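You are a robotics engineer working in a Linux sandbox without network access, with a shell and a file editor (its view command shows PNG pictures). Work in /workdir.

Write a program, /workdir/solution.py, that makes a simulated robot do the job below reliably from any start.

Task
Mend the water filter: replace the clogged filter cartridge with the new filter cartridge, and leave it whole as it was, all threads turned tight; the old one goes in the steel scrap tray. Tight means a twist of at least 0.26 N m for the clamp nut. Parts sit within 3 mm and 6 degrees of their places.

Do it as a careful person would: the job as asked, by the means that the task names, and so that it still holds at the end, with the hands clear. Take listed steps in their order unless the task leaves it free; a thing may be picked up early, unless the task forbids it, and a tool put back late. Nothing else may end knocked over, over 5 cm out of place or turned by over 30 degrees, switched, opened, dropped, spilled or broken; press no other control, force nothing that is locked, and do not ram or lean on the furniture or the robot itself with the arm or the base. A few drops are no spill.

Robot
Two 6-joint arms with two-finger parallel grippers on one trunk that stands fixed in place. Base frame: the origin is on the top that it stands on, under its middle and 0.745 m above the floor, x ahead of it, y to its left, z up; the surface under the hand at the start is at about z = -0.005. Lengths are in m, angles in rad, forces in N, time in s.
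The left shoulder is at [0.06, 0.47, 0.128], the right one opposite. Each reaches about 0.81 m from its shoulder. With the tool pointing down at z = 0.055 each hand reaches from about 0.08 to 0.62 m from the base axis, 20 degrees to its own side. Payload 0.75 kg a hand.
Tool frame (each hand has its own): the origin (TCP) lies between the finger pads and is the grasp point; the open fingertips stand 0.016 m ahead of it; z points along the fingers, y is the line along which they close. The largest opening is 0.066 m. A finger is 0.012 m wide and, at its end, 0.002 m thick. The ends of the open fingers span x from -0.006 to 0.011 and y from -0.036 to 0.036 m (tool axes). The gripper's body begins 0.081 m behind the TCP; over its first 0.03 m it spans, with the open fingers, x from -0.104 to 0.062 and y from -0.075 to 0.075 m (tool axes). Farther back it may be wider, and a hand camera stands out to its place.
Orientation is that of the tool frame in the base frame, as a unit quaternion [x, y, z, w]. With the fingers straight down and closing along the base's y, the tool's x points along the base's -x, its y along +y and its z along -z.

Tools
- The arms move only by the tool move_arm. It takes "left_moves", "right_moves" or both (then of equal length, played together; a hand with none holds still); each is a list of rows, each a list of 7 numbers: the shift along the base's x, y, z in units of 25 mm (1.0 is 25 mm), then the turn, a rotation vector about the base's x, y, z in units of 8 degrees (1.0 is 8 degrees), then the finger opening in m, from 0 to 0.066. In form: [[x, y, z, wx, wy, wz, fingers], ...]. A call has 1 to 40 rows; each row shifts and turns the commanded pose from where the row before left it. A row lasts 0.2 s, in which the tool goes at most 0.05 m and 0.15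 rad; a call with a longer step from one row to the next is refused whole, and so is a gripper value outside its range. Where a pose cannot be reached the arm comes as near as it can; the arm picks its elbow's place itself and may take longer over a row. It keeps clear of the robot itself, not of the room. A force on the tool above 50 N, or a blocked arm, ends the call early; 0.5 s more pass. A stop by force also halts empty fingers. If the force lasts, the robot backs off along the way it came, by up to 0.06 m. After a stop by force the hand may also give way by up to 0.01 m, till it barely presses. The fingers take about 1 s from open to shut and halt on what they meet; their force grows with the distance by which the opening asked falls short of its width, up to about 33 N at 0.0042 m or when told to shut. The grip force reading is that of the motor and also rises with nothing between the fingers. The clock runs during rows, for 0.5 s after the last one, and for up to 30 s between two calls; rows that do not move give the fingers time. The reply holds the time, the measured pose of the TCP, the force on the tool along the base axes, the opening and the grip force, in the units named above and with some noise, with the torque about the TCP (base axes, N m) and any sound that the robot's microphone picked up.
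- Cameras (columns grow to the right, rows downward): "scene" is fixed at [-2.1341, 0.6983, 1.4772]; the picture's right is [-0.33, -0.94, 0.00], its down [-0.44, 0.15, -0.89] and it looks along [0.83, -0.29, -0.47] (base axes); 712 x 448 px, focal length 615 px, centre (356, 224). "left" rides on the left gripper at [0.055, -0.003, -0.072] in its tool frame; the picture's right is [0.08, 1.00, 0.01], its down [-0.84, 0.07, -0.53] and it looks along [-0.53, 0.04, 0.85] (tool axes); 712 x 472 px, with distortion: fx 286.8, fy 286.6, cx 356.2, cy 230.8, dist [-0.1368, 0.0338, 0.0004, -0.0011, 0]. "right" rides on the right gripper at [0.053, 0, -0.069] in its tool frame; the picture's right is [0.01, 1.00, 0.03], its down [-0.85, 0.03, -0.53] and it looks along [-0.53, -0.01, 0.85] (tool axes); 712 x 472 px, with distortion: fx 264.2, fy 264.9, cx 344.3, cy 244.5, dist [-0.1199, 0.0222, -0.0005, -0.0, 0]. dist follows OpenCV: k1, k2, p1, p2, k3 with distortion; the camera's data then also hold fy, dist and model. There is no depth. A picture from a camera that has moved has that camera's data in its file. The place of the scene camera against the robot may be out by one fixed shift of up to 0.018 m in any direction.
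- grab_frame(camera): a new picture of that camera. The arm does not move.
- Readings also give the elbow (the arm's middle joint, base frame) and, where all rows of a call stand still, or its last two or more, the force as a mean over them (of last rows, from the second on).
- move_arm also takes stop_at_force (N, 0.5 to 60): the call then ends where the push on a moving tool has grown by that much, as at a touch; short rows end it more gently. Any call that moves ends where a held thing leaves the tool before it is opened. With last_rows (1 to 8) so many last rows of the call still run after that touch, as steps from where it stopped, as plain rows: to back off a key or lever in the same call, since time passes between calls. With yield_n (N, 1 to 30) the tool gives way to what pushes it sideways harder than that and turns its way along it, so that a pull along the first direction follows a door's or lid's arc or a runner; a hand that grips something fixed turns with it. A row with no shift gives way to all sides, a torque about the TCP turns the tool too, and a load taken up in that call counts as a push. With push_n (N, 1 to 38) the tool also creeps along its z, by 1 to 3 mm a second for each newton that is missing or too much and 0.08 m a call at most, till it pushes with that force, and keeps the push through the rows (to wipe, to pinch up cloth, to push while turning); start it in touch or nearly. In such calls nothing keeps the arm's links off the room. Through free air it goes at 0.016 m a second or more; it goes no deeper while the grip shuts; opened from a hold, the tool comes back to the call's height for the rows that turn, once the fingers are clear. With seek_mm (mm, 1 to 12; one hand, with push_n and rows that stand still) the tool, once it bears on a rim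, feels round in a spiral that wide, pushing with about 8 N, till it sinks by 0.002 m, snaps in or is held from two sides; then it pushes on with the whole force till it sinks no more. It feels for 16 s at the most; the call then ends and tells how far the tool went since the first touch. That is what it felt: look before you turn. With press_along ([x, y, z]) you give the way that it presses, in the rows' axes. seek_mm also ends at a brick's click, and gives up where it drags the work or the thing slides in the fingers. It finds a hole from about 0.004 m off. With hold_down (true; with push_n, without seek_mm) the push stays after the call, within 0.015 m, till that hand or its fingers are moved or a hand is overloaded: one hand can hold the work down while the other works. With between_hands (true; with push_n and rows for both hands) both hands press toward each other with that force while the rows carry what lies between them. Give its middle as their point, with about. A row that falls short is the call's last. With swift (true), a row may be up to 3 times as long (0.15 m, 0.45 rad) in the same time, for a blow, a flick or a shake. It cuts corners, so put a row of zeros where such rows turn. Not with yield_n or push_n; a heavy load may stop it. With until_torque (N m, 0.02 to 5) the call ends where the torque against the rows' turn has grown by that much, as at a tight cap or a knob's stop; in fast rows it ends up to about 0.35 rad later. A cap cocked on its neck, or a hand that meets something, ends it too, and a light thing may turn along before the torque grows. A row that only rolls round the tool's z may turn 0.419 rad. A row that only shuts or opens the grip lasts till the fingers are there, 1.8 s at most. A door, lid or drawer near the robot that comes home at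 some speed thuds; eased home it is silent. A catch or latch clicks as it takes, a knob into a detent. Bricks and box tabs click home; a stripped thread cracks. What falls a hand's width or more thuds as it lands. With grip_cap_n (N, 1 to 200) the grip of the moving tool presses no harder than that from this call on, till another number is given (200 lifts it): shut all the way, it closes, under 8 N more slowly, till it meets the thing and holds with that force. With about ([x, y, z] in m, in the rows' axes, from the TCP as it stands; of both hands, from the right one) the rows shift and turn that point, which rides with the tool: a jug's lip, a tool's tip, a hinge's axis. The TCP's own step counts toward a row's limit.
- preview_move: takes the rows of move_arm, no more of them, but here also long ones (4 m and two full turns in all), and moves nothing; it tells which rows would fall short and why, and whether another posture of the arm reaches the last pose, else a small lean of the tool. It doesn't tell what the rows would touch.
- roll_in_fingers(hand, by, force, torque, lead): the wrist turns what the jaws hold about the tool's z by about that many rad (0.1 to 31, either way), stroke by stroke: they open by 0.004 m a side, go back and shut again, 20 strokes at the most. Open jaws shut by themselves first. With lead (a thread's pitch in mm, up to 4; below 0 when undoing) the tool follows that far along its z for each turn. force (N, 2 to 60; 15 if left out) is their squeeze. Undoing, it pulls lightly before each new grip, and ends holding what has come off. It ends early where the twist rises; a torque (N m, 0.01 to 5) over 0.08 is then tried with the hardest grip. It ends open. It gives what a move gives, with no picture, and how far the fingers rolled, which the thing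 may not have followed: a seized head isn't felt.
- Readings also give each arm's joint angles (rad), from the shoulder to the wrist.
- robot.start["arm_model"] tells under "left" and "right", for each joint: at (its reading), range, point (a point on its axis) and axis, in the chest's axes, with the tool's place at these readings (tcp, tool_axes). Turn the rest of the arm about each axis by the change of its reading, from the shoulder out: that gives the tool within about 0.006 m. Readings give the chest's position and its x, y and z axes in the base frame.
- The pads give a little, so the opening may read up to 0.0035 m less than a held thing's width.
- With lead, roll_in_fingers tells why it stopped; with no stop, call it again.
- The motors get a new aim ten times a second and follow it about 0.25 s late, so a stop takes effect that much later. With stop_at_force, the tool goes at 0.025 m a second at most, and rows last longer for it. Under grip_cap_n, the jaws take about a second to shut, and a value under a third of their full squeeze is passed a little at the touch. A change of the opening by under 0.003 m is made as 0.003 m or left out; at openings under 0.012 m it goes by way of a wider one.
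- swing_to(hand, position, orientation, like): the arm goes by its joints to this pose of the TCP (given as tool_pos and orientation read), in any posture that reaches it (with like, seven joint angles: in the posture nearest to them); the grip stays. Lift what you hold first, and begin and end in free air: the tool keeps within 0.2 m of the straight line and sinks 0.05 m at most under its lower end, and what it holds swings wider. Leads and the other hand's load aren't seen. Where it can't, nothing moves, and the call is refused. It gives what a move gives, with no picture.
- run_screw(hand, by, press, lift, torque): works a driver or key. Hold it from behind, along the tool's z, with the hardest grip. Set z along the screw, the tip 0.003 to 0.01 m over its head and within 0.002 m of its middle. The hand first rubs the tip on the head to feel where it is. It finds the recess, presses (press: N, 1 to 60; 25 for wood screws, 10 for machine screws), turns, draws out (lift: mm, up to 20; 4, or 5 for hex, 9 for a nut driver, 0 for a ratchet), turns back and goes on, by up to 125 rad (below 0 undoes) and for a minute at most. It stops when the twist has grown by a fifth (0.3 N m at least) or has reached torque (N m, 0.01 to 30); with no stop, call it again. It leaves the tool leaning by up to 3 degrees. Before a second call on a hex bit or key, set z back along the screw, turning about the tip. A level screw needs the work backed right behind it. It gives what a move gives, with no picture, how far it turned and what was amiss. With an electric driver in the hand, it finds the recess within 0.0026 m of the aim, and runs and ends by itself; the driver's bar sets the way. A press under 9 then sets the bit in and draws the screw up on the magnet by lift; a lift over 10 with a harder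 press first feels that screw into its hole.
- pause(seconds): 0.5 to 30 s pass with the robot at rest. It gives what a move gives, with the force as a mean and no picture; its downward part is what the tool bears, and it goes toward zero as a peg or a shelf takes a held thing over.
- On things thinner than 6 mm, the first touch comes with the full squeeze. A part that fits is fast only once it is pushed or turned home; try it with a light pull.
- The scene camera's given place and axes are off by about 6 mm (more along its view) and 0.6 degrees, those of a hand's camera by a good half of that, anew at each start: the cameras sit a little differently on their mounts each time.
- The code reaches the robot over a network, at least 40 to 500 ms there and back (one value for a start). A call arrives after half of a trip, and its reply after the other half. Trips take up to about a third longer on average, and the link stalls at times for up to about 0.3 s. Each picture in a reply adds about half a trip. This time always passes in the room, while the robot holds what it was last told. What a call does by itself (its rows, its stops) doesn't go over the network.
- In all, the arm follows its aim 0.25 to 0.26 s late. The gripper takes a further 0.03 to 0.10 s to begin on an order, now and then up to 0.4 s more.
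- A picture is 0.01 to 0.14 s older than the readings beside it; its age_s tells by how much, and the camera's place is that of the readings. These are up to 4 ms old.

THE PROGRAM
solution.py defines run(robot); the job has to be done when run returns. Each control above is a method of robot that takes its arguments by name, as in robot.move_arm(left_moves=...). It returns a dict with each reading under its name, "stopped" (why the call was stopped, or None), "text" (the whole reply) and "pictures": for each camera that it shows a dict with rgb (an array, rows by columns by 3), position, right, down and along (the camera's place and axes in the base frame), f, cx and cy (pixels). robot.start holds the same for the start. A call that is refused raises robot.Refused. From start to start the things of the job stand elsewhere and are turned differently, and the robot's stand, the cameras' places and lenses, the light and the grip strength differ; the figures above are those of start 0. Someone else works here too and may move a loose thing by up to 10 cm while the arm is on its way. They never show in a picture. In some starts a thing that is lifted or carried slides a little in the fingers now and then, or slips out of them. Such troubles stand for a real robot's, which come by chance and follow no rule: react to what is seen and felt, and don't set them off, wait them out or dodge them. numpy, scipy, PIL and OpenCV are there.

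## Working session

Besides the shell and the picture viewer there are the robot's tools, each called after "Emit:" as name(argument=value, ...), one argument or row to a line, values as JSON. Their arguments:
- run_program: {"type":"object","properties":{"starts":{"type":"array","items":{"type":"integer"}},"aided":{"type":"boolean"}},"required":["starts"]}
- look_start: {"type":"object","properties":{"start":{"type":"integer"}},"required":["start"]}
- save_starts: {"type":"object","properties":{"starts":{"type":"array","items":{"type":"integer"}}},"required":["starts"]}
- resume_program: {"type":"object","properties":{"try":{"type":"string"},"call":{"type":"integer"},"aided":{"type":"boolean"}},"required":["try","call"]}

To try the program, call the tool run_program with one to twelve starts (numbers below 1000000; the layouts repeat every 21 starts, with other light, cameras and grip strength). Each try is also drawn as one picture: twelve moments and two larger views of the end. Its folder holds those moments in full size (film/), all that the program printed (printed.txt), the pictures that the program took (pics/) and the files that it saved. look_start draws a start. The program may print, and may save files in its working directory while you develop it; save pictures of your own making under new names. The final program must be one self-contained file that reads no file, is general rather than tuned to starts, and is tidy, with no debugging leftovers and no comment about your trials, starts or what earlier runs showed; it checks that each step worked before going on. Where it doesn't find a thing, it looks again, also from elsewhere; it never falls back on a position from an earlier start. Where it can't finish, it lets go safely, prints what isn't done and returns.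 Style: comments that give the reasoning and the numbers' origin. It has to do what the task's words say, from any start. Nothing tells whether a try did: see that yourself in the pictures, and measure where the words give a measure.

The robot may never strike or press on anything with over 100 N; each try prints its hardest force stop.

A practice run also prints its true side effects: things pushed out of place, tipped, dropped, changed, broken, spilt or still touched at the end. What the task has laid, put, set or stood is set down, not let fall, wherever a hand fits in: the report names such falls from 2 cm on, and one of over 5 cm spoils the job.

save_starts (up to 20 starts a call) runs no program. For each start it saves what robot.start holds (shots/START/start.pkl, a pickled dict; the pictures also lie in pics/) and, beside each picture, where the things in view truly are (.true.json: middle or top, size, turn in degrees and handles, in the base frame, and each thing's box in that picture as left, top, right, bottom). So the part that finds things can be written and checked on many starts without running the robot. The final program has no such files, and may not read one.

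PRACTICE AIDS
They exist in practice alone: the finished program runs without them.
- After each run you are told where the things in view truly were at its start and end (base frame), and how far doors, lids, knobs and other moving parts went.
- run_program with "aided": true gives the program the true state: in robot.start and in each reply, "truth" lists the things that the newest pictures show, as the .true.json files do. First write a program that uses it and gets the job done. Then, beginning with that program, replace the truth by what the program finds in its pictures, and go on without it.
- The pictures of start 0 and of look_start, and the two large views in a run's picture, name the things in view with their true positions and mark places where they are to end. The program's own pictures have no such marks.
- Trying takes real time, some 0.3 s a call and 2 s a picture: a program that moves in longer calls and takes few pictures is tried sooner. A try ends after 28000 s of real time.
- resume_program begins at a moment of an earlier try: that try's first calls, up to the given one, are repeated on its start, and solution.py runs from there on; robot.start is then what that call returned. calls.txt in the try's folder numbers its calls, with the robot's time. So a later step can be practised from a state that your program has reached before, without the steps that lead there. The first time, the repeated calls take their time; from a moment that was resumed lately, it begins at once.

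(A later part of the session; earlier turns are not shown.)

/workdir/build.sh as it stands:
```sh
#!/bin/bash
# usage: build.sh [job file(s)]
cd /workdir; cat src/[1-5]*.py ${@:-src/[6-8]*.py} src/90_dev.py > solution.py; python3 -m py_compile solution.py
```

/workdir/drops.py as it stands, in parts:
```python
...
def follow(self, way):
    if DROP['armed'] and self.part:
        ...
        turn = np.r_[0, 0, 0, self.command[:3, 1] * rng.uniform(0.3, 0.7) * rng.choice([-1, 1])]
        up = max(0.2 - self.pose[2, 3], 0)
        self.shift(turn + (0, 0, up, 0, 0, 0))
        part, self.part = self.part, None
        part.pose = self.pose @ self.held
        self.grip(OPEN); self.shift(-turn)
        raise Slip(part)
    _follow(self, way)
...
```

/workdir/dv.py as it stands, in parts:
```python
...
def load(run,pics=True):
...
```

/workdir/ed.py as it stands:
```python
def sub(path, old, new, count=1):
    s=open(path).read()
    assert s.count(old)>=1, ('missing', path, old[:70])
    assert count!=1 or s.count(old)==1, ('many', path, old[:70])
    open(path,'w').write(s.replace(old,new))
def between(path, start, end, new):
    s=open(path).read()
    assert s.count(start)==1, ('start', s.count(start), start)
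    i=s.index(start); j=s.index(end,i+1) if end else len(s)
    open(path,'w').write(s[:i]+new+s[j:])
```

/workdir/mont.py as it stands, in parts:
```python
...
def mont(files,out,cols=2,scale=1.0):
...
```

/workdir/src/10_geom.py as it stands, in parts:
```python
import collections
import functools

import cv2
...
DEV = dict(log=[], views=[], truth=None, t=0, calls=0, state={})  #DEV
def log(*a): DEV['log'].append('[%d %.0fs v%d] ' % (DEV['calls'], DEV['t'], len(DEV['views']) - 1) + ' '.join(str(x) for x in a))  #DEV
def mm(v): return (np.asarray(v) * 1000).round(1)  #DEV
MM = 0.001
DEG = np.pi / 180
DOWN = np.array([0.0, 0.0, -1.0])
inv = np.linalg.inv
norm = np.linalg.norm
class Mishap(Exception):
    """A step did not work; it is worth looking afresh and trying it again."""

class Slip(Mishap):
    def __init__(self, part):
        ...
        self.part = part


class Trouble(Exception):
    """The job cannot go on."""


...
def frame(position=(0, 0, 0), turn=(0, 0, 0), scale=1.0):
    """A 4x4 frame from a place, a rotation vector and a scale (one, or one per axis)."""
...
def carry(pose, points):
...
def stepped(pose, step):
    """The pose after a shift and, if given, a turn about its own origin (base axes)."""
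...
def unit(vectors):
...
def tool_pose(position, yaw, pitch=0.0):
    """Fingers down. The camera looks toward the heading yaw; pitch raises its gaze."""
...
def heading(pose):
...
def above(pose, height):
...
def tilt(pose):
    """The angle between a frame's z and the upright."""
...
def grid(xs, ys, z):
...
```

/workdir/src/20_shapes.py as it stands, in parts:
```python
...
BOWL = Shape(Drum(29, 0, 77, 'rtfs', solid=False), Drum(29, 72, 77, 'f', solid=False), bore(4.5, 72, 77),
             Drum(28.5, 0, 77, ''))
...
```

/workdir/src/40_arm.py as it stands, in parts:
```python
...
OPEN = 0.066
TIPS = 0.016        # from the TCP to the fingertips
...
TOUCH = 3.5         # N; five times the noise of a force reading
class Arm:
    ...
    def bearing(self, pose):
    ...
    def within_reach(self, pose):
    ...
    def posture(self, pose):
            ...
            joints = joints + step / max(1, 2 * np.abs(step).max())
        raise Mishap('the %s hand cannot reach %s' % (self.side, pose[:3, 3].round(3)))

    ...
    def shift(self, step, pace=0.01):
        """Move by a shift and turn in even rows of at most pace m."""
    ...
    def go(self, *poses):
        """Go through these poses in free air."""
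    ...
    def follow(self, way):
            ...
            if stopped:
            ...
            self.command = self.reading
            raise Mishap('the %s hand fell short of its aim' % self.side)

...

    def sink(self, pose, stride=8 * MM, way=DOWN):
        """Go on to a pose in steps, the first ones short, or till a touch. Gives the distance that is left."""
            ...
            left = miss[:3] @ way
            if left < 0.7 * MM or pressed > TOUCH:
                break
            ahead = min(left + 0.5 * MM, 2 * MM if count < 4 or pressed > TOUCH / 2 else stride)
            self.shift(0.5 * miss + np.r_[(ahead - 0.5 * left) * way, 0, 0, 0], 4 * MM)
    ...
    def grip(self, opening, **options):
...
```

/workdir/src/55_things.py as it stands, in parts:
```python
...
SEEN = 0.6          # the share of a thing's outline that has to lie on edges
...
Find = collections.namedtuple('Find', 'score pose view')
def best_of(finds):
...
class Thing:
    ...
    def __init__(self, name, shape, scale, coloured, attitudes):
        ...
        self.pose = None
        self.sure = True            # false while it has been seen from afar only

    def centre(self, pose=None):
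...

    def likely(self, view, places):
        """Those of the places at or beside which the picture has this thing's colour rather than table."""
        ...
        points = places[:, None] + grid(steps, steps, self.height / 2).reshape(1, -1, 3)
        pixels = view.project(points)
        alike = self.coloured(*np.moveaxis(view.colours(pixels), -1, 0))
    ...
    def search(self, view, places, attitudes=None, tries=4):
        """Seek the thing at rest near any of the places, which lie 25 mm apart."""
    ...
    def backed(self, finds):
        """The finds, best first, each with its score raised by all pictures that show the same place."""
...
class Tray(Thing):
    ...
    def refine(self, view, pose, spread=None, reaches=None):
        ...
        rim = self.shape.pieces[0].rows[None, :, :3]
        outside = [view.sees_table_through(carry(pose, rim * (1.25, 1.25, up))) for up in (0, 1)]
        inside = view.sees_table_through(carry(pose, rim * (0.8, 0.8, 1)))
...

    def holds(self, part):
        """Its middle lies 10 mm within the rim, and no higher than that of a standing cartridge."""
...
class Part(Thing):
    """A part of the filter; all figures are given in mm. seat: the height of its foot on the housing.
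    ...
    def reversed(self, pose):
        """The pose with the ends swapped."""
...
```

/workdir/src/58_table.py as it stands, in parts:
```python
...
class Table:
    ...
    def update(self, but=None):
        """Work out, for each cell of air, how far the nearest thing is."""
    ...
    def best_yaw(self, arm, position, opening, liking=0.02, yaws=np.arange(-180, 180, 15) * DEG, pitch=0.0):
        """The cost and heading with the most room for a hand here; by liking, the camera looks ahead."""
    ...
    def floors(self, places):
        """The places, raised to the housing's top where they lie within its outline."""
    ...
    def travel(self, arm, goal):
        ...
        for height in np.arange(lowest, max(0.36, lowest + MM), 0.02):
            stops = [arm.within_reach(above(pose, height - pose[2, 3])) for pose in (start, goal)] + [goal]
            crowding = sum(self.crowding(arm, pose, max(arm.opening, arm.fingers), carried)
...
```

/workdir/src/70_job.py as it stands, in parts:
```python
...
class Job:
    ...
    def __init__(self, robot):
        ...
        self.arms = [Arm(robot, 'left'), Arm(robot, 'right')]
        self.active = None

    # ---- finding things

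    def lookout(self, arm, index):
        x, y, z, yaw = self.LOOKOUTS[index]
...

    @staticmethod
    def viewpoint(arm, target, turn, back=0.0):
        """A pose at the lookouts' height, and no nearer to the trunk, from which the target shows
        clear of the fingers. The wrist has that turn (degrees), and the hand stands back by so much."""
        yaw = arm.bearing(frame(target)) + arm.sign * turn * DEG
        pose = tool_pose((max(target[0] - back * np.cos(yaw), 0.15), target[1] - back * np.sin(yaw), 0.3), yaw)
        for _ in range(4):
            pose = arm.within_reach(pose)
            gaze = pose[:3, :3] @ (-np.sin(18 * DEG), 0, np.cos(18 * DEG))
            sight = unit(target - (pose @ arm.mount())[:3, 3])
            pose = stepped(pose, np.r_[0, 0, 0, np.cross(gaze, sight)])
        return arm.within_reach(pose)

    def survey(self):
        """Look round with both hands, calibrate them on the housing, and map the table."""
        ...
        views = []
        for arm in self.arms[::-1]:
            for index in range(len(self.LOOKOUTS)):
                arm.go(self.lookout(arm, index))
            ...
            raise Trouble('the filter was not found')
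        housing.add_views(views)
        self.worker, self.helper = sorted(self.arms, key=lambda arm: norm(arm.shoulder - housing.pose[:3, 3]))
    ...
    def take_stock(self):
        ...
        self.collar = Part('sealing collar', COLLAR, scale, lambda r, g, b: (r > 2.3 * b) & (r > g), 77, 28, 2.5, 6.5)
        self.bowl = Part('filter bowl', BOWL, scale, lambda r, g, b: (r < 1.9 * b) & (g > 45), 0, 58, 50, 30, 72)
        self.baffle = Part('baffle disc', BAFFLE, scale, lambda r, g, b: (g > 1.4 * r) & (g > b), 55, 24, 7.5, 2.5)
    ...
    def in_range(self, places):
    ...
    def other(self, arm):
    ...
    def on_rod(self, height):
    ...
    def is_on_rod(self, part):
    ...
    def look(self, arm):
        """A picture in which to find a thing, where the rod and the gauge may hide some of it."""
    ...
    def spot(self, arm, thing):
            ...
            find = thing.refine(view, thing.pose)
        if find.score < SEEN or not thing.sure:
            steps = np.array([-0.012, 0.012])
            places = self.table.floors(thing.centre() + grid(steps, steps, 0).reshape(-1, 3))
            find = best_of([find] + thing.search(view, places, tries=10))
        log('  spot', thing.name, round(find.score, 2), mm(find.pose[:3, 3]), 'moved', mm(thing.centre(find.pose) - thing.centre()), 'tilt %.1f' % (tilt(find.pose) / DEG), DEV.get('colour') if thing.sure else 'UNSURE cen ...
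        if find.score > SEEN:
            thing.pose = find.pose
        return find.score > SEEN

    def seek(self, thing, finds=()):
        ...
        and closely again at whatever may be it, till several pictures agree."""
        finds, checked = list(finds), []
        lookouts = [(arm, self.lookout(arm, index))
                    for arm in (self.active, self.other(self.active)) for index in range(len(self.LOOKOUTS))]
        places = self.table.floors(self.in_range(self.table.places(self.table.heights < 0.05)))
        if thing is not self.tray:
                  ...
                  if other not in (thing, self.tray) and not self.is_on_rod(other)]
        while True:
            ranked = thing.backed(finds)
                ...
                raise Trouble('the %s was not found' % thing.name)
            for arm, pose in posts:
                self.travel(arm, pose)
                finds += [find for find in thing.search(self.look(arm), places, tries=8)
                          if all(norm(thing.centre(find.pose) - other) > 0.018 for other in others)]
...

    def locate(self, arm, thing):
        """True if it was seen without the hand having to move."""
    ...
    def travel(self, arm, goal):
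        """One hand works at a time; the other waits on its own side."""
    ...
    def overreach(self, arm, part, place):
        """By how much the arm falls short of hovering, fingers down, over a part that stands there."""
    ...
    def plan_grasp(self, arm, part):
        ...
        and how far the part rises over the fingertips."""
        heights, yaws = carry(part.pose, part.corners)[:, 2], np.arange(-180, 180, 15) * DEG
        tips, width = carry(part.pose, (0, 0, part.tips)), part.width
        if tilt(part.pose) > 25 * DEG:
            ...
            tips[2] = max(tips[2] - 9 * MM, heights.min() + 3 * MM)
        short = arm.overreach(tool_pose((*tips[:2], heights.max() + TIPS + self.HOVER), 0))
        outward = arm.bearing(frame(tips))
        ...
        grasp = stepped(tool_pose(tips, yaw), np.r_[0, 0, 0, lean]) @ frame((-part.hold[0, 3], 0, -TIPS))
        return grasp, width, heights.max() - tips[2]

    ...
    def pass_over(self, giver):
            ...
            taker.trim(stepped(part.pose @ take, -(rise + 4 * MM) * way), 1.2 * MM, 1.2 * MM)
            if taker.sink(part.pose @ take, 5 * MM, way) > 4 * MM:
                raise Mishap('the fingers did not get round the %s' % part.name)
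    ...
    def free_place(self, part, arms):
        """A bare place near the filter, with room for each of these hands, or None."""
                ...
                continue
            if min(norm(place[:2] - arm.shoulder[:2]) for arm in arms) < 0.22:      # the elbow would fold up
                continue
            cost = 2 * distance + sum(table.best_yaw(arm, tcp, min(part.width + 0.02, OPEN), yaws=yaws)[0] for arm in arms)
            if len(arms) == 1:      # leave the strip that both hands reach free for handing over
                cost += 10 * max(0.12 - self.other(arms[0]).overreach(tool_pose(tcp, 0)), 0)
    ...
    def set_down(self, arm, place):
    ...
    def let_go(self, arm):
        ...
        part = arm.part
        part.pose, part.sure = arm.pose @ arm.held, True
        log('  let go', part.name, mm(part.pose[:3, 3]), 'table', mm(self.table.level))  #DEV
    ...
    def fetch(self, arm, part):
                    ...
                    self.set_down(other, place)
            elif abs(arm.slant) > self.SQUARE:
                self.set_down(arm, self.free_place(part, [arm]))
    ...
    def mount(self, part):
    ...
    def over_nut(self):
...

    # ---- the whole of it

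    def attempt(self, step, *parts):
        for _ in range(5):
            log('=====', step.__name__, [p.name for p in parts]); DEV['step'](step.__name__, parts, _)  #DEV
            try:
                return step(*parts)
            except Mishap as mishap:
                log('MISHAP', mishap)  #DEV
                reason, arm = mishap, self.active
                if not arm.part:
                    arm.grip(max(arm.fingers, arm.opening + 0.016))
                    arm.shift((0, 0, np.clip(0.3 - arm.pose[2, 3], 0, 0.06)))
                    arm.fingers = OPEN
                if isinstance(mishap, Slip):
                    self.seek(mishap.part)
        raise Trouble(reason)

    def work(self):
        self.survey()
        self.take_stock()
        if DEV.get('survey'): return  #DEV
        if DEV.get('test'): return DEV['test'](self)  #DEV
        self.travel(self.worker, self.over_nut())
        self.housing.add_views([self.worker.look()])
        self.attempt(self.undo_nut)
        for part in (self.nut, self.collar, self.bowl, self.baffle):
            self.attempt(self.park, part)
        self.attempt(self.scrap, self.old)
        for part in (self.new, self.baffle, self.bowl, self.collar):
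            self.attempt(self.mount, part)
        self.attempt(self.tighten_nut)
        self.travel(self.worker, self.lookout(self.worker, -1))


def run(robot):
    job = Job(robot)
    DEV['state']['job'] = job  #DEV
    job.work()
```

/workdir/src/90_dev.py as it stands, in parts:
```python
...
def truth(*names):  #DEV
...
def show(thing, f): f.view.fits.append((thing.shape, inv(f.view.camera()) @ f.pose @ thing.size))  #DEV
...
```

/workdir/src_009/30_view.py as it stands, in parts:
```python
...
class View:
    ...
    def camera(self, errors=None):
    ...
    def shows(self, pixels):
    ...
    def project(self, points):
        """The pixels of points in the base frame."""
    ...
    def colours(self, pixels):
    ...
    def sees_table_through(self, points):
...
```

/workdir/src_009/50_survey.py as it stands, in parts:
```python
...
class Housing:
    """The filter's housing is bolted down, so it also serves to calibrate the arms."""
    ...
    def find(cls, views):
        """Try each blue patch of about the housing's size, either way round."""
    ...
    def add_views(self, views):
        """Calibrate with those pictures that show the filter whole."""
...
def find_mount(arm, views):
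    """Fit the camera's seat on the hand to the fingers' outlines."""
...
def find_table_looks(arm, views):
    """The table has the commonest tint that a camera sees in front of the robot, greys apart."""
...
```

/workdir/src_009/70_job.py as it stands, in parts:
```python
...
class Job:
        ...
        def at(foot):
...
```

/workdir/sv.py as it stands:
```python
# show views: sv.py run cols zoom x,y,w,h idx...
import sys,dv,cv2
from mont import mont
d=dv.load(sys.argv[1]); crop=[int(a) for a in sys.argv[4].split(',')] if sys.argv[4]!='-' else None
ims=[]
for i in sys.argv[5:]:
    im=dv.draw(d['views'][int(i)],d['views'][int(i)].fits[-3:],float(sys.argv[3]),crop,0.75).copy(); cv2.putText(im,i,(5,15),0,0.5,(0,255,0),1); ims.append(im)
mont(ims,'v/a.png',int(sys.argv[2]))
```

```bash
cd /workdir && python - <<'E'
from ed import *
J='src/70_job.py'; T='src/55_things.py'; A='src/40_arm.py'; B='src/58_table.py'
# sink threshold
sub(A,'def sink(self, pose, stride=8 * MM, way=DOWN):','def sink(self, pose, stride=8 * MM, way=DOWN, touch=TOUCH):')
sub(A,'if left < 0.7 * MM or pressed > TOUCH:','if left < 0.7 * MM or pressed > touch:')
sub(A,'pressed > TOUCH / 2 else','pressed > touch / 2 else')
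sub(J,'if taker.sink(part.pose @ take, 5 * MM, way) > 4 * MM:','if taker.sink(part.pose @ take, 4 * MM, way, 3 * TOUCH) > 4 * MM:     # sideways, friction reads higher')
# travel upright between
sub(B,'stops = [arm.within_reach(above(pose, height - pose[2, 3])) for pose in (start, goal)] + [goal]',
      'stops = [arm.within_reach(tool_pose((*pose[:2, 3], height), heading(pose))) for pose in (start, goal)] + [goal]')
# viewpoint
between(J,'    @staticmethod\n    def viewpoint','    def survey','''    @staticmethod
    def viewpoint(arm, target, turn, back=0.0):
        """A pose at the lookouts' height, away from trunk and shoulder, from which the target shows
        clear of the fingers. The wrist has that turn (degrees), and the hand stands back by so much."""
        yaw = arm.bearing(frame(target)) + arm.sign * turn * DEG
        x, y = np.clip(target[:2] - back * np.array([np.cos(yaw), np.sin(yaw)]), (0.15, -0.3), (1, 0.3))
        pose = arm.within_reach(tool_pose((x, y, 0.3), yaw))
        gaze = pose[:3, :3] @ (-np.sin(18 * DEG), 0, np.cos(18 * DEG))
        lean = 1.2 * np.cross(gaze, unit(target - (pose @ arm.mount())[:3, 3]))     # leaning also shifts the camera
        return arm.within_reach(stepped(pose, np.r_[0, 0, 0, lean / max(1, norm(lean) / (20 * DEG))]))

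''')
between(J,'''        places = self.table.floors(self.in_range(self.table.places(self.table.heights < 0.05)))''','        while True:','')
between(J,'''                finds += [find for find in thing.search(self.look(arm), places, tries=8)''','    def locate','''                finds += self.scan(self.look(arm), thing)

    def scan(self, view, thing):
        """Search a picture for a lost thing. Most likely it lies where the table was bare; among
        other things, whose edges may match by chance, it has to match better."""
        table, finds = self.table, []
        table.update(but=thing)
        others = [other.centre() for other in table.things if other not in (thing, self.tray) and not self.is_on_rod(other)]
        among = table.floors(table.places((table.space < 0.008) & (table.heights < 0.05)))
        if thing is not self.tray:
            among = np.vstack([among, self.on_rod(thing.seat)[:3, 3]])
        for places, doubt in ((table.places(table.space >= 0.008), 0), (among, 0.15)):
            finds += [find._replace(score=find.score - doubt) for find in thing.search(view, self.in_range(places), tries=8)
                      if find.score - doubt > SEEN and all(norm(thing.centre(find.pose) - other) > 0.018 for other in others)]
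        [show(thing, f) for f in sorted(finds, key=lambda f: f.score)]  #DEV
        return finds

''')
sub(J,'''        if find.score < SEEN or not thing.sure:
            steps''','''        if find.score < SEEN or not thing.sure:
            thing.sure = False
            steps''')
sub(J,'''        if find.score > SEEN:
            thing.pose = find.pose
        return''','''        if find.score > SEEN:
            thing.pose, thing.sure = find.pose, tilt(find.pose) < 2 * self.SQUARE
        return''')
sub(J,"part.pose, part.sure = arm.pose @ arm.held, True","part.pose = arm.pose @ arm.held")
sub(J,"elif abs(arm.slant) > self.SQUARE:","elif abs(arm.slant) > self.SQUARE or not part.sure:")
sub(T,"self.sure = True            # false while it has been seen from afar only","self.sure = True            # once it was lost, false till it is seen from nearby, standing upright")
# grasp near the shoulder
between(J,'''        short = arm.overreach(tool_pose((*tips[:2], heights.max()''','''        return grasp, width''','''        # Far out, the fingers lean outward, which brings the wrist nearer; by the arm's foot they lean inward.
        short = arm.overreach(tool_pose((*tips[:2], heights.max() + TIPS + self.HOVER), 0))
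        cramped = np.clip((0.18 - norm((tips - arm.shoulder)[:2])) / 0.04, 0, 1)
        lean = np.arcsin(np.clip(short / norm(arm.wrist), 0, 1)) - cramped * 30 * DEG
        outward = arm.bearing(frame(tips))
        if 25 * DEG < tilt(part.pose) < 155 * DEG:
            yaws = np.arctan2(part.pose[1, 2], part.pose[0, 2]) + np.array([0, np.pi])
        elif self.is_on_rod(part):
            yaws = [self.rod_yaw]
        elif lean:
            yaws = [outward]
        self.table.update(but=part)
        yaw = self.table.best_yaw(arm, tips + (0, 0, TIPS), min(width + 0.02, OPEN), yaws=yaws)[1]
        turn = lean * np.array([np.sin(outward), -np.cos(outward), 0])
        grasp = stepped(tool_pose(tips, yaw), np.r_[0, 0, 0, turn]) @ frame((-part.hold[0, 3], 0, -TIPS))
        lower_tip = tips[2] - abs(grasp[2, 1]) * (width / 2 + 0.01)
        grasp = above(grasp, max(heights.min() + 2 * MM - lower_tip, 0))
''')
sub(J,"self.bowl = Part('filter bowl', BOWL, scale, lambda r, g, b: (r < 1.9 * b) & (g > 45), 0, 58, 50, 30, 72)","self.bowl = Bowl('filter bowl', BOWL, scale, lambda r, g, b: (r < 1.9 * b) & (g > 45), 0, 58, 50, 33, 72)")
sub(J,'''            if len(arms) == 1:      # leave''','''            cost += 3 * max(0.3 - near, 0)      # what rolls against the arm's foot is hard to take
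            if len(arms) == 1:      # leave''')
sub(J,'''            if min(norm(place[:2] - arm.shoulder[:2]) for arm in arms) < 0.22:      # the elbow would fold up''','''            near = min(norm(place[:2] - arm.shoulder[:2]) for arm in arms)
            if near < 0.22:                     # the elbow would fold up''')
s=open(T).read().rstrip('\n')+'''


class Bowl(Part):
    """Clear plastic: about a tenth of its outline is too faint to show, and it is the same either way up."""

    def refine(self, view, pose, spread=None, reaches=None):
        score, pose, _ = super().refine(view, pose, spread, reaches)
        if not self.sure and self.bore_shows(view, self.reversed(pose)) > 1.5 * self.bore_shows(view, pose) + 3:
            pose = self.reversed(pose)
        return Find(score / 0.9, pose, view)

    def bore_shows(self, view, pose):
        """By how many grey levels the bore in the closed end stands out from nearly all that is round it."""
        ring, steps = self.shape.pieces[0].out[::6], np.arange(-3, 4) * MM
        middles = grid(steps, steps, self.bore_at).reshape(-1, 1, 3)
        inner, outer = (view.colours(view.project(carry(pose, middles + radius * MM * ring))) for radius in (2, 7.5))
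        change = inner - outer
        return max(np.percentile((change * unit(change.mean(1, keepdims=True))).sum(2), 15, axis=1).max(), 0)


'''
open(T,'w').write(s)
E
./build.sh src/70_job.py drops.py; cat > t10.py <<'E'
import sys,dv,re
from dv import *
for r in ['009_start0','009_start1','009_start4','009_start5','009_start6','009_start7','009_start10','009_start12','009_start13','009_start8']:
    d=load(r); j=d['state']['job']; V=d['views']
    b=Bowl('filter bowl', BOWL, j.housing.scale, lambda r, g, b: (r < 1.9 * b) & (g > 45), 0, 58, 50, 33, 72)
    out=[]
    for l in open(f'runs/{r}/log.txt'):
        if 'spot filter bowl' in l or 'held filter bowl' in l:
            v=V[int(re.search(r' v(\d+)\]',l)[1])]
            if not v.fits: continue
            p=v.camera()@v.fits[-1][1]@inv(b.size)
            out.append('%s %.0f/%.0f'%(l.split()[3][0],b.bore_shows(v,p),b.bore_shows(v,b.reversed(p))))
    print(r,' '.join(out))
E
python t10.py
```

```text
009_start0 s 131/8 h 32/12 h 86/14 s 65/1 s 63/1 h 66/13 h 29/13 s 137/6
009_start1 s 145/2 h 44/12 h 50/10 s 58/1
009_start4 s 100/5 h 11/11 h 19/5 s 33/1 s 39/1 h 21/3 h 23/14 s 98/3
009_start5 s 107/6 h 30/6 h 15/3 s 45/0 s 45/1 h 30/2 h 29/5 s 109/5
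009_start6 s 118/7 h 8/3 h 38/1 s 53/1 s 51/1 h 35/2 h 17/3 s 118/6
009_start7 s 107/6 h 23/2 h 31/1 s 42/2
009_start10 s 85/2 h 22/8 h 6/8 s 33/0 s 38/0 h 18/10 h 21/10 h 21/9 h 21/7 s 83/5
009_start12 s 163/5 h 42/14 h 54/17 s 62/3 s 69/3 h 59/8 h 49/9 h 61/9 h 59/3 s 175/8
009_start13 s 115/6 h 31/7 h 29/5 s 45/3 s 60/2 h 44/3 h 35/38 s 134/5
009_start8 s 168/5 h 42/17 s 3/0 s 9/40 h 3/13 h 3/11 s 6/44 s 10/41 h 3/28 h 0/38 h 7/4 h 6/1 h 32/2
```

```bash
cd /workdir && cat > t11.py <<'E'
# offline scan after each slip: t11.py run [nviews]
import sys,dv,re,time
from dv import *
COL=dict(nut=lambda r, g, b: (g < 70) & (r < 1.5 * b + 8),collar=lambda r, g, b: (r > 2.3 * b) & (r > g),bowl=lambda r, g, b: (r < 1.9 * b) & (g > 45),baffle=lambda r, g, b: (g > 1.4 * r) & (g > b),old=lambda r, g, b: (r > 1.55 * b) & (r > g),new=lambda r, g, b: (r < 1.7 * b) & (g > 45))
def prepare(r):
    d=load(r); j=d['state']['job']
    for k,f in COL.items(): getattr(j,k).coloured=f
    j.bowl.__class__=Bowl
    return j,d['views']
if __name__=='__main__':
  r=sys.argv[1]; j,V=prepare(r)
  l=[l for l in open(f'runs/{r}/log.txt') if 'slipped' in l][-1]
  i=int(re.search(r' v(\d+)\]',l)[1]); thing=[t for t in j.table.things if t.name in l][0]; thing.sure=False; finds=[]; t0=time.time()
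  for v in V[i+1:i+1+int(sys.argv[2])]:
    v.fits=[]; v.covers=[c for c in v.covers]
    f=j.scan(v,thing); finds+=f
    print(v.index,[(round(float(x.score),2),mm(thing.centre(x.pose)).round().tolist(),round(tilt(x.pose)/DEG)) for x in sorted(f,key=lambda x:-x.score)][:4])
  b=thing.backed(finds); DEV['truth']=v.truth
  print(r,thing.name,b and (b[0].score,mm(thing.centre(b[0].pose)),tilt(b[0].pose)/DEG),truth(thing.name),'%.0fs'%(time.time()-t0))
E
(python t11.py 010_start8 3; python t11.py 010_start11 6) > v/1.txt 2>&1 & (python t11.py 010_start3 3; python t11.py 010_start7 3) > v/2.txt 2>&1; wait; cat v/1.txt v/2.txt;  python sv.py 010_start11 3 0.75 - 23 24 25
```

```text
Traceback (most recent call last):
  File "/workdir/t11.py", line 13, in <module>
    i=int(re.search(r' v(\d+)\]',l)[1]); thing=[t for t in j.table.things if t.name in l][0]; thing.sure=False; finds=[]; t0=time.time()
          ~~~~~~~~~~~~~~~~~~~~~~~~~^^^
TypeError: 'NoneType' object is not subscriptable
23 [(0.73, [124.0, 354.0, 12.0], 45), (0.63, [123.0, 350.0, 14.0], 44), (0.6, [127.0, 352.0, 16.0], 138)]
24 [(0.72, [-54.0, -31.0, 20.0], 134), (0.66, [-63.0, -35.0, 16.0], 48)]
25 []
26 [(0.78, [245.0, -419.0, 15.0], 89), (0.75, [243.0, -414.0, 18.0], 89), (0.71, [244.0, -417.0, 13.0], 90)]
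27 []
28 [(0.8, [214.0, -442.0, 18.0], 90), (0.79, [218.0, -435.0, 16.0], 90), (0.79, [217.0, -438.0, 14.0], 90)]
010_start11 clamp nut (np.float64(0.9918367346938776), array([ 213.6, -441.9,   18.3]), np.float64(89.52743920698384)) clamp nut [0.115, 0.358, 0.009] tilt 43 yaw -176.0 23s
48 [(0.95, [352.0, -177.0, 40.0], 138), (0.95, [337.0, -177.0, 40.0], 42), (0.61, [438.0, -253.0, 40.0], 141)]
49 [(0.79, [-55.0, -264.0, 51.0], 46), (0.63, [46.0, -220.0, 42.0], 132)]
50 [(0.65, [42.0, 106.0, 15.0], 93), (0.6, [44.0, 97.0, 5.0], 92)]
010_start3 filter bowl (np.float64(1.295023858214042), array([ 352.4, -177.4,   39.5]), np.float64(138.03006373777885)) filter bowl [0.043, 0.146, 0.02] tilt 90 yaw 97.0 37s
42 []
43 []
44 []
010_start7 sealing collar [] sealing collar [0.293, 0.204, 0.024] tilt 0 yaw -111.0 4s
```

View /workdir/v/a.png

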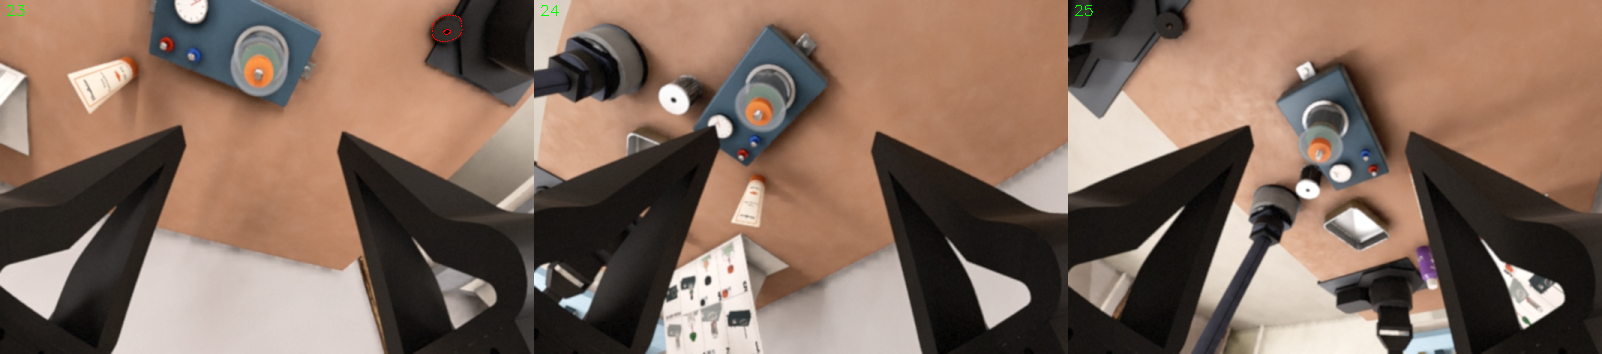

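```bash
cd /workdir && python - <<'E'
from ed import *
J='src/70_job.py'; T='src/55_things.py'
between(J,'''            for arm, pose in posts:''','    def locate','''            fresh = len(views)
            for arm, pose in posts:
                with contextlib.suppress(OutOfReach):
                    self.travel(arm, pose)
                    views.append(self.look(arm))
            for view in views[fresh:]:
                finds += self.scan(view, thing, views)

    def scan(self, view, thing, views):
        """Search a picture for a lost thing, wherever none of the views shows bare table. Most likely it
        lies where the table was bare before; among other things' edges it has to match better."""
        table, span = self.table, np.array([-thing.radius, thing.radius])
        table.update(but=thing)
        others = [other.centre() for other in table.things if other not in (thing, self.tray) and not self.is_on_rod(other)]
        among = table.floors(table.places((table.space < 0.008) & (table.heights < 0.05)))
        if thing is not self.tray:
            among = np.vstack([among, self.on_rod(thing.seat)[:3, 3]])
        for places, doubt in ((table.places(table.space >= 0.008), 0), (among, 0.15)):
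            covered = ~np.any([other.sees_table_through(thing.probes(places)) for other in views], axis=0)
            whole = view.shows(view.project(thing.probes(places, span))).all(1)
            finds = [find._replace(score=find.score - doubt)
                     for find in thing.search(view, self.in_range(places[whole & (covered.sum(1) >= 2)]), tries=8)
                     if find.score - doubt > SEEN and all(norm(thing.centre(find.pose) - other) > 0.018 for other in others)]
            if finds:
                break
        [show(thing, f) for f in sorted(finds, key=lambda f: f.score)]  #DEV
        return finds

''')
sub(J,'finds, checked = list(finds), []','finds, checked, views = list(finds), [], []')
between(T,'    def likely(self, view, places):','        pixels = view.project(points)','''    def probes(self, places, steps=(-0.01, 0.0, 0.01)):
        """For each place, some points round where the thing's middle would be."""
        return places[:, None] + grid(steps, steps, self.height / 2).reshape(1, -1, 3)

    def likely(self, view, places):
        """Those of the places at or beside which the picture has this thing's colour rather than table."""
        if not len(places):
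            return places
        points = self.probes(places)
''')
sub('src/10_geom.py','import collections\n','import collections\nimport contextlib\n')
sub('src/10_geom.py','class Slip(Mishap):','''class OutOfReach(Mishap):
    """A hand did not get to where it was sent."""


class Slip(Mishap):''')
sub('src/40_arm.py',"raise Mishap('the %s hand cannot reach","raise OutOfReach('the %s hand cannot reach")
sub('src/40_arm.py',"raise Mishap('the %s hand fell short","raise OutOfReach('the %s hand fell short")
sub('t11.py',"if 'slipped' in l]","if 'slipped' in l and 'MISHAP' in l]")
sub('t11.py',"f=j.scan(v,thing)","f=j.scan(v,thing,V[i+1:i+1+int(sys.argv[2])])")
E
./build.sh src/70_job.py drops.py; (python t11.py 010_start8 3; python t11.py 010_start11 6) > v/1.txt 2>&1 & (python t11.py 010_start3 3; python t11.py 010_start7 3) > v/2.txt 2>&1; wait; cat v/1.txt v/2.txt
```

```text
47 [(0.71, [126.0, 260.0, 16.0], 91)]
48 [(0.62, [334.0, -506.0, 44.0], 44)]
49 []
010_start8 filter bowl (np.float64(0.8272809394760615), array([126.4, 260.1,  16.4]), np.float64(90.89616706129401)) filter bowl [0.124, 0.258, 0.026] tilt 90 yaw -79.0 21s
23 [(0.73, [124.0, 354.0, 12.0], 45), (0.63, [123.0, 350.0, 14.0], 44), (0.6, [127.0, 352.0, 16.0], 138)]
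24 [(0.72, [-54.0, -31.0, 20.0], 134), (0.66, [-63.0, -35.0, 16.0], 48)]
25 [(0.75, [80.0, -126.0, 23.0], 137), (0.69, [78.0, -126.0, 20.0], 43)]
26 [(0.85, [229.0, -372.0, 15.0], 91), (0.76, [232.0, -381.0, 17.0], 89), (0.76, [209.0, -330.0, 16.0], 44), (0.71, [213.0, -351.0, 10.0], 179)]
27 []
28 [(0.82, [218.0, -425.0, 22.0], 90), (0.78, [124.0, 351.0, 13.0], 44), (0.76, [217.0, -335.0, 13.0], 44), (0.75, [232.0, -328.0, 18.0], 44)]
010_start11 clamp nut (np.float64(1.1137355584082158), array([123.6, 351.2,  12.6]), np.float64(44.335643326443126)) clamp nut [0.115, 0.358, 0.009] tilt 43 yaw -176.0 7s
48 [(1.02, [43.0, 142.0, 16.0], 90), (0.86, [473.0, -197.0, 38.0], 138), (0.7, [429.0, -202.0, 19.0], 138), (0.61, [78.0, 152.0, 19.0], 89)]
49 [(0.79, [-55.0, -264.0, 51.0], 46), (0.63, [46.0, -220.0, 42.0], 132)]
50 [(0.99, [43.0, 143.0, 18.0], 90), (0.99, [42.0, 143.0, 18.0], 90), (0.69, [41.0, 109.0, 23.0], 92), (0.65, [42.0, 106.0, 15.0], 93)]
010_start3 filter bowl (np.float64(1.8195238363680777), array([ 43.2, 141.6,  15.9]), np.float64(90.26375766054622)) filter bowl [0.043, 0.146, 0.02] tilt 90 yaw 97.0 13s
42 []
43 []
44 []
010_start7 sealing collar [] sealing collar [0.293, 0.204, 0.024] tilt 0 yaw -111.0 3s
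```

```bash
cd /workdir && cat > t12.py <<'E'
from t11 import *
ims=[]
for r,idx in (('010_start8',[47,48,49]),('010_start3',[48,49,50])):
    j,V=prepare(r); thing=j.bowl; thing.sure=False; table=j.table; table.update(but=thing); views=[V[i] for i in idx]
    for view in views:
        places=table.places(table.space>=0.008)
        covered = ~np.any([other.sees_table_through(thing.probes(places)) for other in views], axis=0)
        whole = view.shows(view.project(thing.probes(places, np.array([-1,1])*thing.radius))).all(1)
        P=thing.likely(view,j.in_range(places[whole & (covered.sum(1) >= 2)]))
        im=view.rgb[:,:,::-1].copy(); im[view.bare>0]//=2
        for p in view.project(P+(0,0,0.035)): cv2.circle(im,tuple(p.astype(int)),2,(0,255,0),-1)
        print(r,view.index,len(P)); ims.append(cv2.resize(im,None,fx=.75,fy=.75))
mont(ims,'v/a.png',3)
E
python t12.py
```

```text
010_start8 47 61
010_start8 48 102
010_start8 49 105
010_start3 48 58
010_start3 49 112
010_start3 50 27
```

View /workdir/v/a.png

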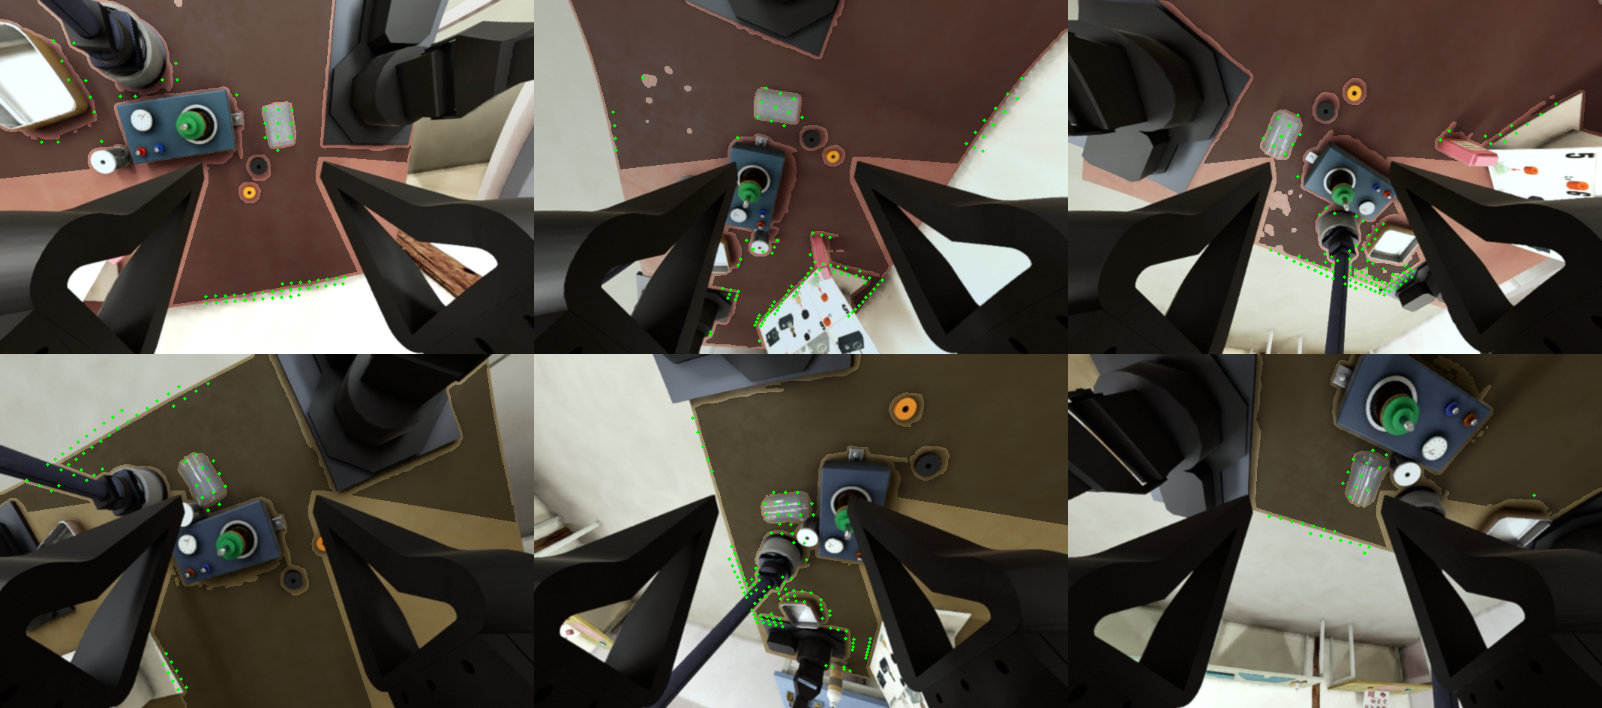

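```bash
cd /workdir && python - <<'E'
from ed import *
J='src/70_job.py'
sub(J,'''            whole = view.shows(view.project(thing.probes(places, span))).all(1)
            finds = [find._replace(score=find.score - doubt)
                     for find in thing.search(view, self.in_range(places[whole & (covered.sum(1) >= 2)]), tries=8)
''','''            whole = view.shows(view.project(thing.probes(places, span))).all(1)
            steep = norm((places - view.camera()[:3, 3])[:, :2], axis=1) < 0.3
            places = self.in_range(places[whole & steep & (covered.sum(1) >= thing.radius // 0.005)])
            finds = [find._replace(score=find.score - doubt) for find in thing.search(view, places, tries=8)
''')
E
./build.sh src/70_job.py drops.py; (python t11.py 010_start8 3; python t11.py 010_start11 6) > v/1.txt 2>&1 & (python t11.py 010_start3 3) > v/2.txt 2>&1; wait; cat v/1.txt v/2.txt
```

```text
47 [(0.78, [128.0, 257.0, 18.0], 90), (0.76, [128.0, 257.0, 18.0], 90), (0.71, [126.0, 260.0, 16.0], 91), (0.64, [126.0, 261.0, 19.0], 90)]
48 [(0.71, [126.0, 260.0, 13.0], 88), (0.71, [126.0, 259.0, 12.0], 92), (0.68, [127.0, 252.0, 14.0], 91), (0.64, [129.0, 254.0, -4.0], 91)]
49 [(0.61, [70.0, 43.0, 22.0], 89)]
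010_start8 filter bowl (np.float64(1.0673893405600723), array([127.5, 257.3,  18.5]), np.float64(89.53534863662341)) filter bowl [0.124, 0.258, 0.026] tilt 90 yaw -79.0 4s
23 [(0.73, [124.0, 354.0, 12.0], 45), (0.63, [123.0, 350.0, 14.0], 44), (0.6, [127.0, 352.0, 16.0], 138)]
24 []
25 []
26 [(0.62, [122.0, 348.0, 16.0], 43)]
27 []
28 [(0.78, [124.0, 351.0, 13.0], 44), (0.65, [128.0, 350.0, 19.0], 137)]
010_start11 clamp nut (np.float64(1.1137355584082158), array([123.6, 351.2,  12.6]), np.float64(44.335643326443126)) clamp nut [0.115, 0.358, 0.009] tilt 43 yaw -176.0 9s
48 [(1.02, [43.0, 142.0, 16.0], 90), (0.8, [76.0, 149.0, 16.0], 87), (0.73, [74.0, 122.0, 20.0], 87), (0.61, [78.0, 152.0, 19.0], 89)]
49 [(1.05, [42.0, 141.0, 16.0], 90), (0.96, [43.0, 141.0, 16.0], 90), (0.75, [36.0, 109.0, 18.0], 46), (0.68, [40.0, 119.0, 32.0], 135)]
50 [(0.99, [43.0, 143.0, 18.0], 90), (0.99, [42.0, 143.0, 18.0], 90), (0.69, [41.0, 109.0, 23.0], 92), (0.65, [42.0, 106.0, 15.0], 93)]
010_start3 filter bowl (np.float64(2.303200105229532), array([ 42.5, 140.7,  15.6]), np.float64(90.3711031391268)) filter bowl [0.043, 0.146, 0.02] tilt 90 yaw 97.0 4s
```

```bash
cd /workdir && python - <<'E'
from ed import *
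J='src/70_job.py'; T='src/55_things.py'; A='src/40_arm.py'; G='src/10_geom.py'
between(G,'class Slip(Mishap):','class Trouble','')
sub(A,'''            part.pose = self.pose @ self.held
            raise Slip(part)''','''            part.pose, part.sure = self.pose @ self.held, False
            raise Mishap('the %s slipped out of the fingers' % part.name)''')
sub('drops.py',"raise Slip(part)","part.sure = False; raise Mishap('the %s slipped out of the fingers' % part.name)")
sub('drops.py',"up = max(0.2 - self.pose[2, 3], 0)","up = max(0.15 - self.pose[2, 3], 0)")
sub(J,'''            thing.sure = False
            steps = np.array([-0.012, 0.012])
            places = self.table.floors(thing.centre() + grid(steps, steps, 0).reshape(-1, 3))
            find = best_of([find] + thing.search(view, places, tries=10))
''','''            thing.sure = False
            places, attitudes = self.table.floors(thing.probes(thing.centre()[None], (-0.012, 0.012))[0]), None
            if self.is_on_rod(thing):
                places, attitudes = self.on_rod(thing.seat)[None, :3, 3], thing.attitudes[:1]
            find = best_of([find] + thing.search(view, places, attitudes, tries=10))
''')
sub(J,'''        heights, yaws = carry(part.pose, part.corners)[:, 2], np.arange(-180, 180, 15) * DEG
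''','''        heights = np.maximum(carry(part.pose, part.corners)[:, 2], self.table.level)
        yaws = np.arange(-180, 180, 15) * DEG
''')
between(T,'''        outside = [view.sees_table_through(carry(pose, rim * (1.25''','''    def holds''','''        outside = np.vstack([carry(pose, rim * (1.25, 1.25, up)) for up in (0, 1)])
        cluttered = np.mean(~view.sees_table_through(outside).any(0) & view.shows(view.project(outside)).all(0))
        inside = view.sees_table_through(carry(pose, rim * (0.8, 0.8, 1)))
        return Find(score - 0.6 * max(cluttered - 0.15, 0) - 2 * inside.mean(), pose, view)

''')
between(J,'    def lookout(self, arm, index):','    @staticmethod\n    def viewpoint','''    def lookout(self, arm, index, turn=0):
        x, y, z, yaw = self.LOOKOUTS[index]
        return tool_pose((x, y * arm.sign, z), (yaw + turn) * arm.sign * DEG)

''')
between(J,'''        for arm in self.arms[::-1]:
            for index''','''        housing.add_views(views)''','''        for turn in (0, -25, 25):
            for arm in self.arms[::-1]:
                for index in range(len(self.LOOKOUTS)):
                    arm.go(self.lookout(arm, index, turn))
                    views.append(arm.look())
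                find_mount(arm, views[-len(self.LOOKOUTS):])
                find_table_looks(arm, views[-len(self.LOOKOUTS):])
            self.housing = housing = Housing.find(views[::-1])
            if housing:
                break
        else:
            raise Trouble('the filter was not found')
''')
between(J,'    # ---- the whole of it',None,'''    # ---- the whole of it

    def back_off(self, arm):
        """Open an empty hand and raise it clear of whatever it was at."""
        if not arm.part:
            arm.grip(max(arm.fingers, arm.opening + 0.016))
            arm.shift((0, 0, np.clip(0.3 - arm.pose[2, 3], 0, 0.06)))
            arm.fingers = OPEN

    def attempt(self, step, *parts):
        """Each step begins from wherever its part is, so after a mishap it is simply taken again."""
        for count in range(6):
            log('=====', step.__name__, [p.name for p in parts]); DEV['step'](step.__name__, parts, count)  #DEV
            try:
                if count:
                    self.back_off(self.active)
                return step(*parts)
            except Mishap as mishap:
                log('MISHAP', mishap)  #DEV
                reason = mishap
        raise Trouble(reason)

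    def work(self):
        self.survey()
        self.take_stock()
        if DEV.get('survey'): return  #DEV
        if DEV.get('test'): return DEV['test'](self)  #DEV
        self.travel(self.worker, self.over_nut())
        self.housing.add_views([self.worker.look()])
        # The filter goes together in the leaflet's order, and comes apart in the reverse of it.
        covers = [self.baffle, self.bowl, self.collar]
        steps = [('undo the clamp nut', self.undo_nut),
                 *(('take off the ' + part.name, self.park, part) for part in [self.nut] + covers[::-1]),
                 ('put the clogged cartridge in the tray', self.scrap, self.old),
                 *(('fit the ' + part.name, self.mount, part) for part in [self.new] + covers),
                 ('turn the clamp nut tight', self.tighten_nut)]
        self.to_do = [words for words, *_ in steps]
        for _, step, *parts in steps:
            self.attempt(step, *parts)
            self.to_do.pop(0)

    def clear_hands(self):
        """Set down whatever is still held, and leave the hands open and high."""
        for arm in self.arms:
            with contextlib.suppress(Trouble):
                self.attempt(lambda: arm.part and self.set_down(arm, self.free_place(arm.part, [arm])))
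        if self.active:
            with contextlib.suppress(Trouble):
                self.attempt(self.back_off, self.active)
                self.attempt(self.travel, self.active, self.lookout(self.active, -1))


def run(robot):
    job = Job(robot)
    DEV['state']['job'] = job  #DEV
    try:
        job.work()
    except (Mishap, Trouble, robot.Refused) as reason:
        log(traceback.format_exc())  #DEV
        print('Stopped because %s. Not done: %s.' % (reason, '; '.join(job.to_do)))
    job.clear_hands()

''')
sub(J,"log('=====', step.__name__, [p.name for p in parts]); DEV['step'](step.__name__, parts, count)","log('=====', step.__name__, [getattr(p, 'name', '') for p in parts]); DEV['step'](step.__name__, [p for p in parts if isinstance(p, Thing)], count)")
sub(J,'''        self.active = None
''','''        self.active = None
        self.to_do = ['the whole job']
''')
E
./build.sh src/70_job.py drops.py;  for r in 009_start10 009_start3 009_start7 009_start4; do (timeout 500 python t2.py $r 2>&1 | cut -c1-230 > v/t2_$r.txt) & done; wait; for r in 009_start10 009_start3 009_start7 009_start4; do grep -h "leads\|Error" v/t2_$r.txt | cut -c12-; done
```

```text
    leads [(2.39, [222.7, -379.4, 14.2], 0), (1.13, [558.7, -285.5, 14.2], 0)]
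    leads [(5.43, [96.5, -22.7, 27.1], 4), (0.77, [246.7, -380.0, 26.0], 2)]
    leads [(1.82, [29.4, -264.6, 6.3], 0), (1.21, [-95.4, -396.1, 6.4], 0)]
    leads [(4.6, [87.3, 86.7, 20.2], 0), (1.1, [565.7, 614.8, 19.1], 1)]
    leads [(3.45, [209.3, -338.3, 11.8], 0), (1.4, [357.7, -318.0, 11.9], 0)]
    leads [(4.81, [176.6, -170.4, 28.6], 0), (0.98, [248.1, -425.0, 27.8], 0)]
    leads [(2.68, [155.6, -257.9, 15.6], 0), (1.42, [396.1, -154.7, 15.6], 0)]
    leads [(4.85, [68.3, -85.0, 31.0], 0), (0.8, [536.8, -658.8, 31.1], 0)]
```

```bash
cd /workdir && python - <<'E'
from ed import *
T='src/55_things.py'
between(T,'''        outside = np.vstack([carry(pose, rim * (1.25''','''    def holds''','''        outside = [view.sees_table_through(carry(pose, rim * (1.25, 1.25, up))) for up in (0, 1)]
        inside = view.sees_table_through(carry(pose, rim * (0.8, 0.8, 1)))
        return Find(score - 0.5 * max(0.8 - np.mean(outside[0] | outside[1]), 0) - 2 * inside.mean(), pose, view)

''')
E
./build.sh src/70_job.py drops.py; cat > ev.sh <<'E'
#!/bin/bash
for d in runs/$1_start*; do echo "-- ${d#runs/} wind: $(grep -h ' wind ' $d/log.txt | awk '{printf "%s ",$5}') seat: $(grep -h MOUNTED $d/log.txt | awk '{printf "%s ",$NF}') stirs $(grep -c STIR $d/log.txt)"; grep -h "MISHAP\|SEARCH\|SHORT\|PASS\|NOTSEEN" $d/log.txt | grep -v "v19\]" | sed 's/ [0-9]*s v/ v/; s/  */ /g' | cut -c1-${2:-110} | head -${3:-9}; done
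E
python - <<'E'
from ed import *
sub('src/70_job.py',"log('  spot', thing.name,","log('  spot' if find.score > SEEN else '  NOTSEEN', thing.name,")
E
./build.sh src/70_job.py drops.py
```

```text
(no output)
```

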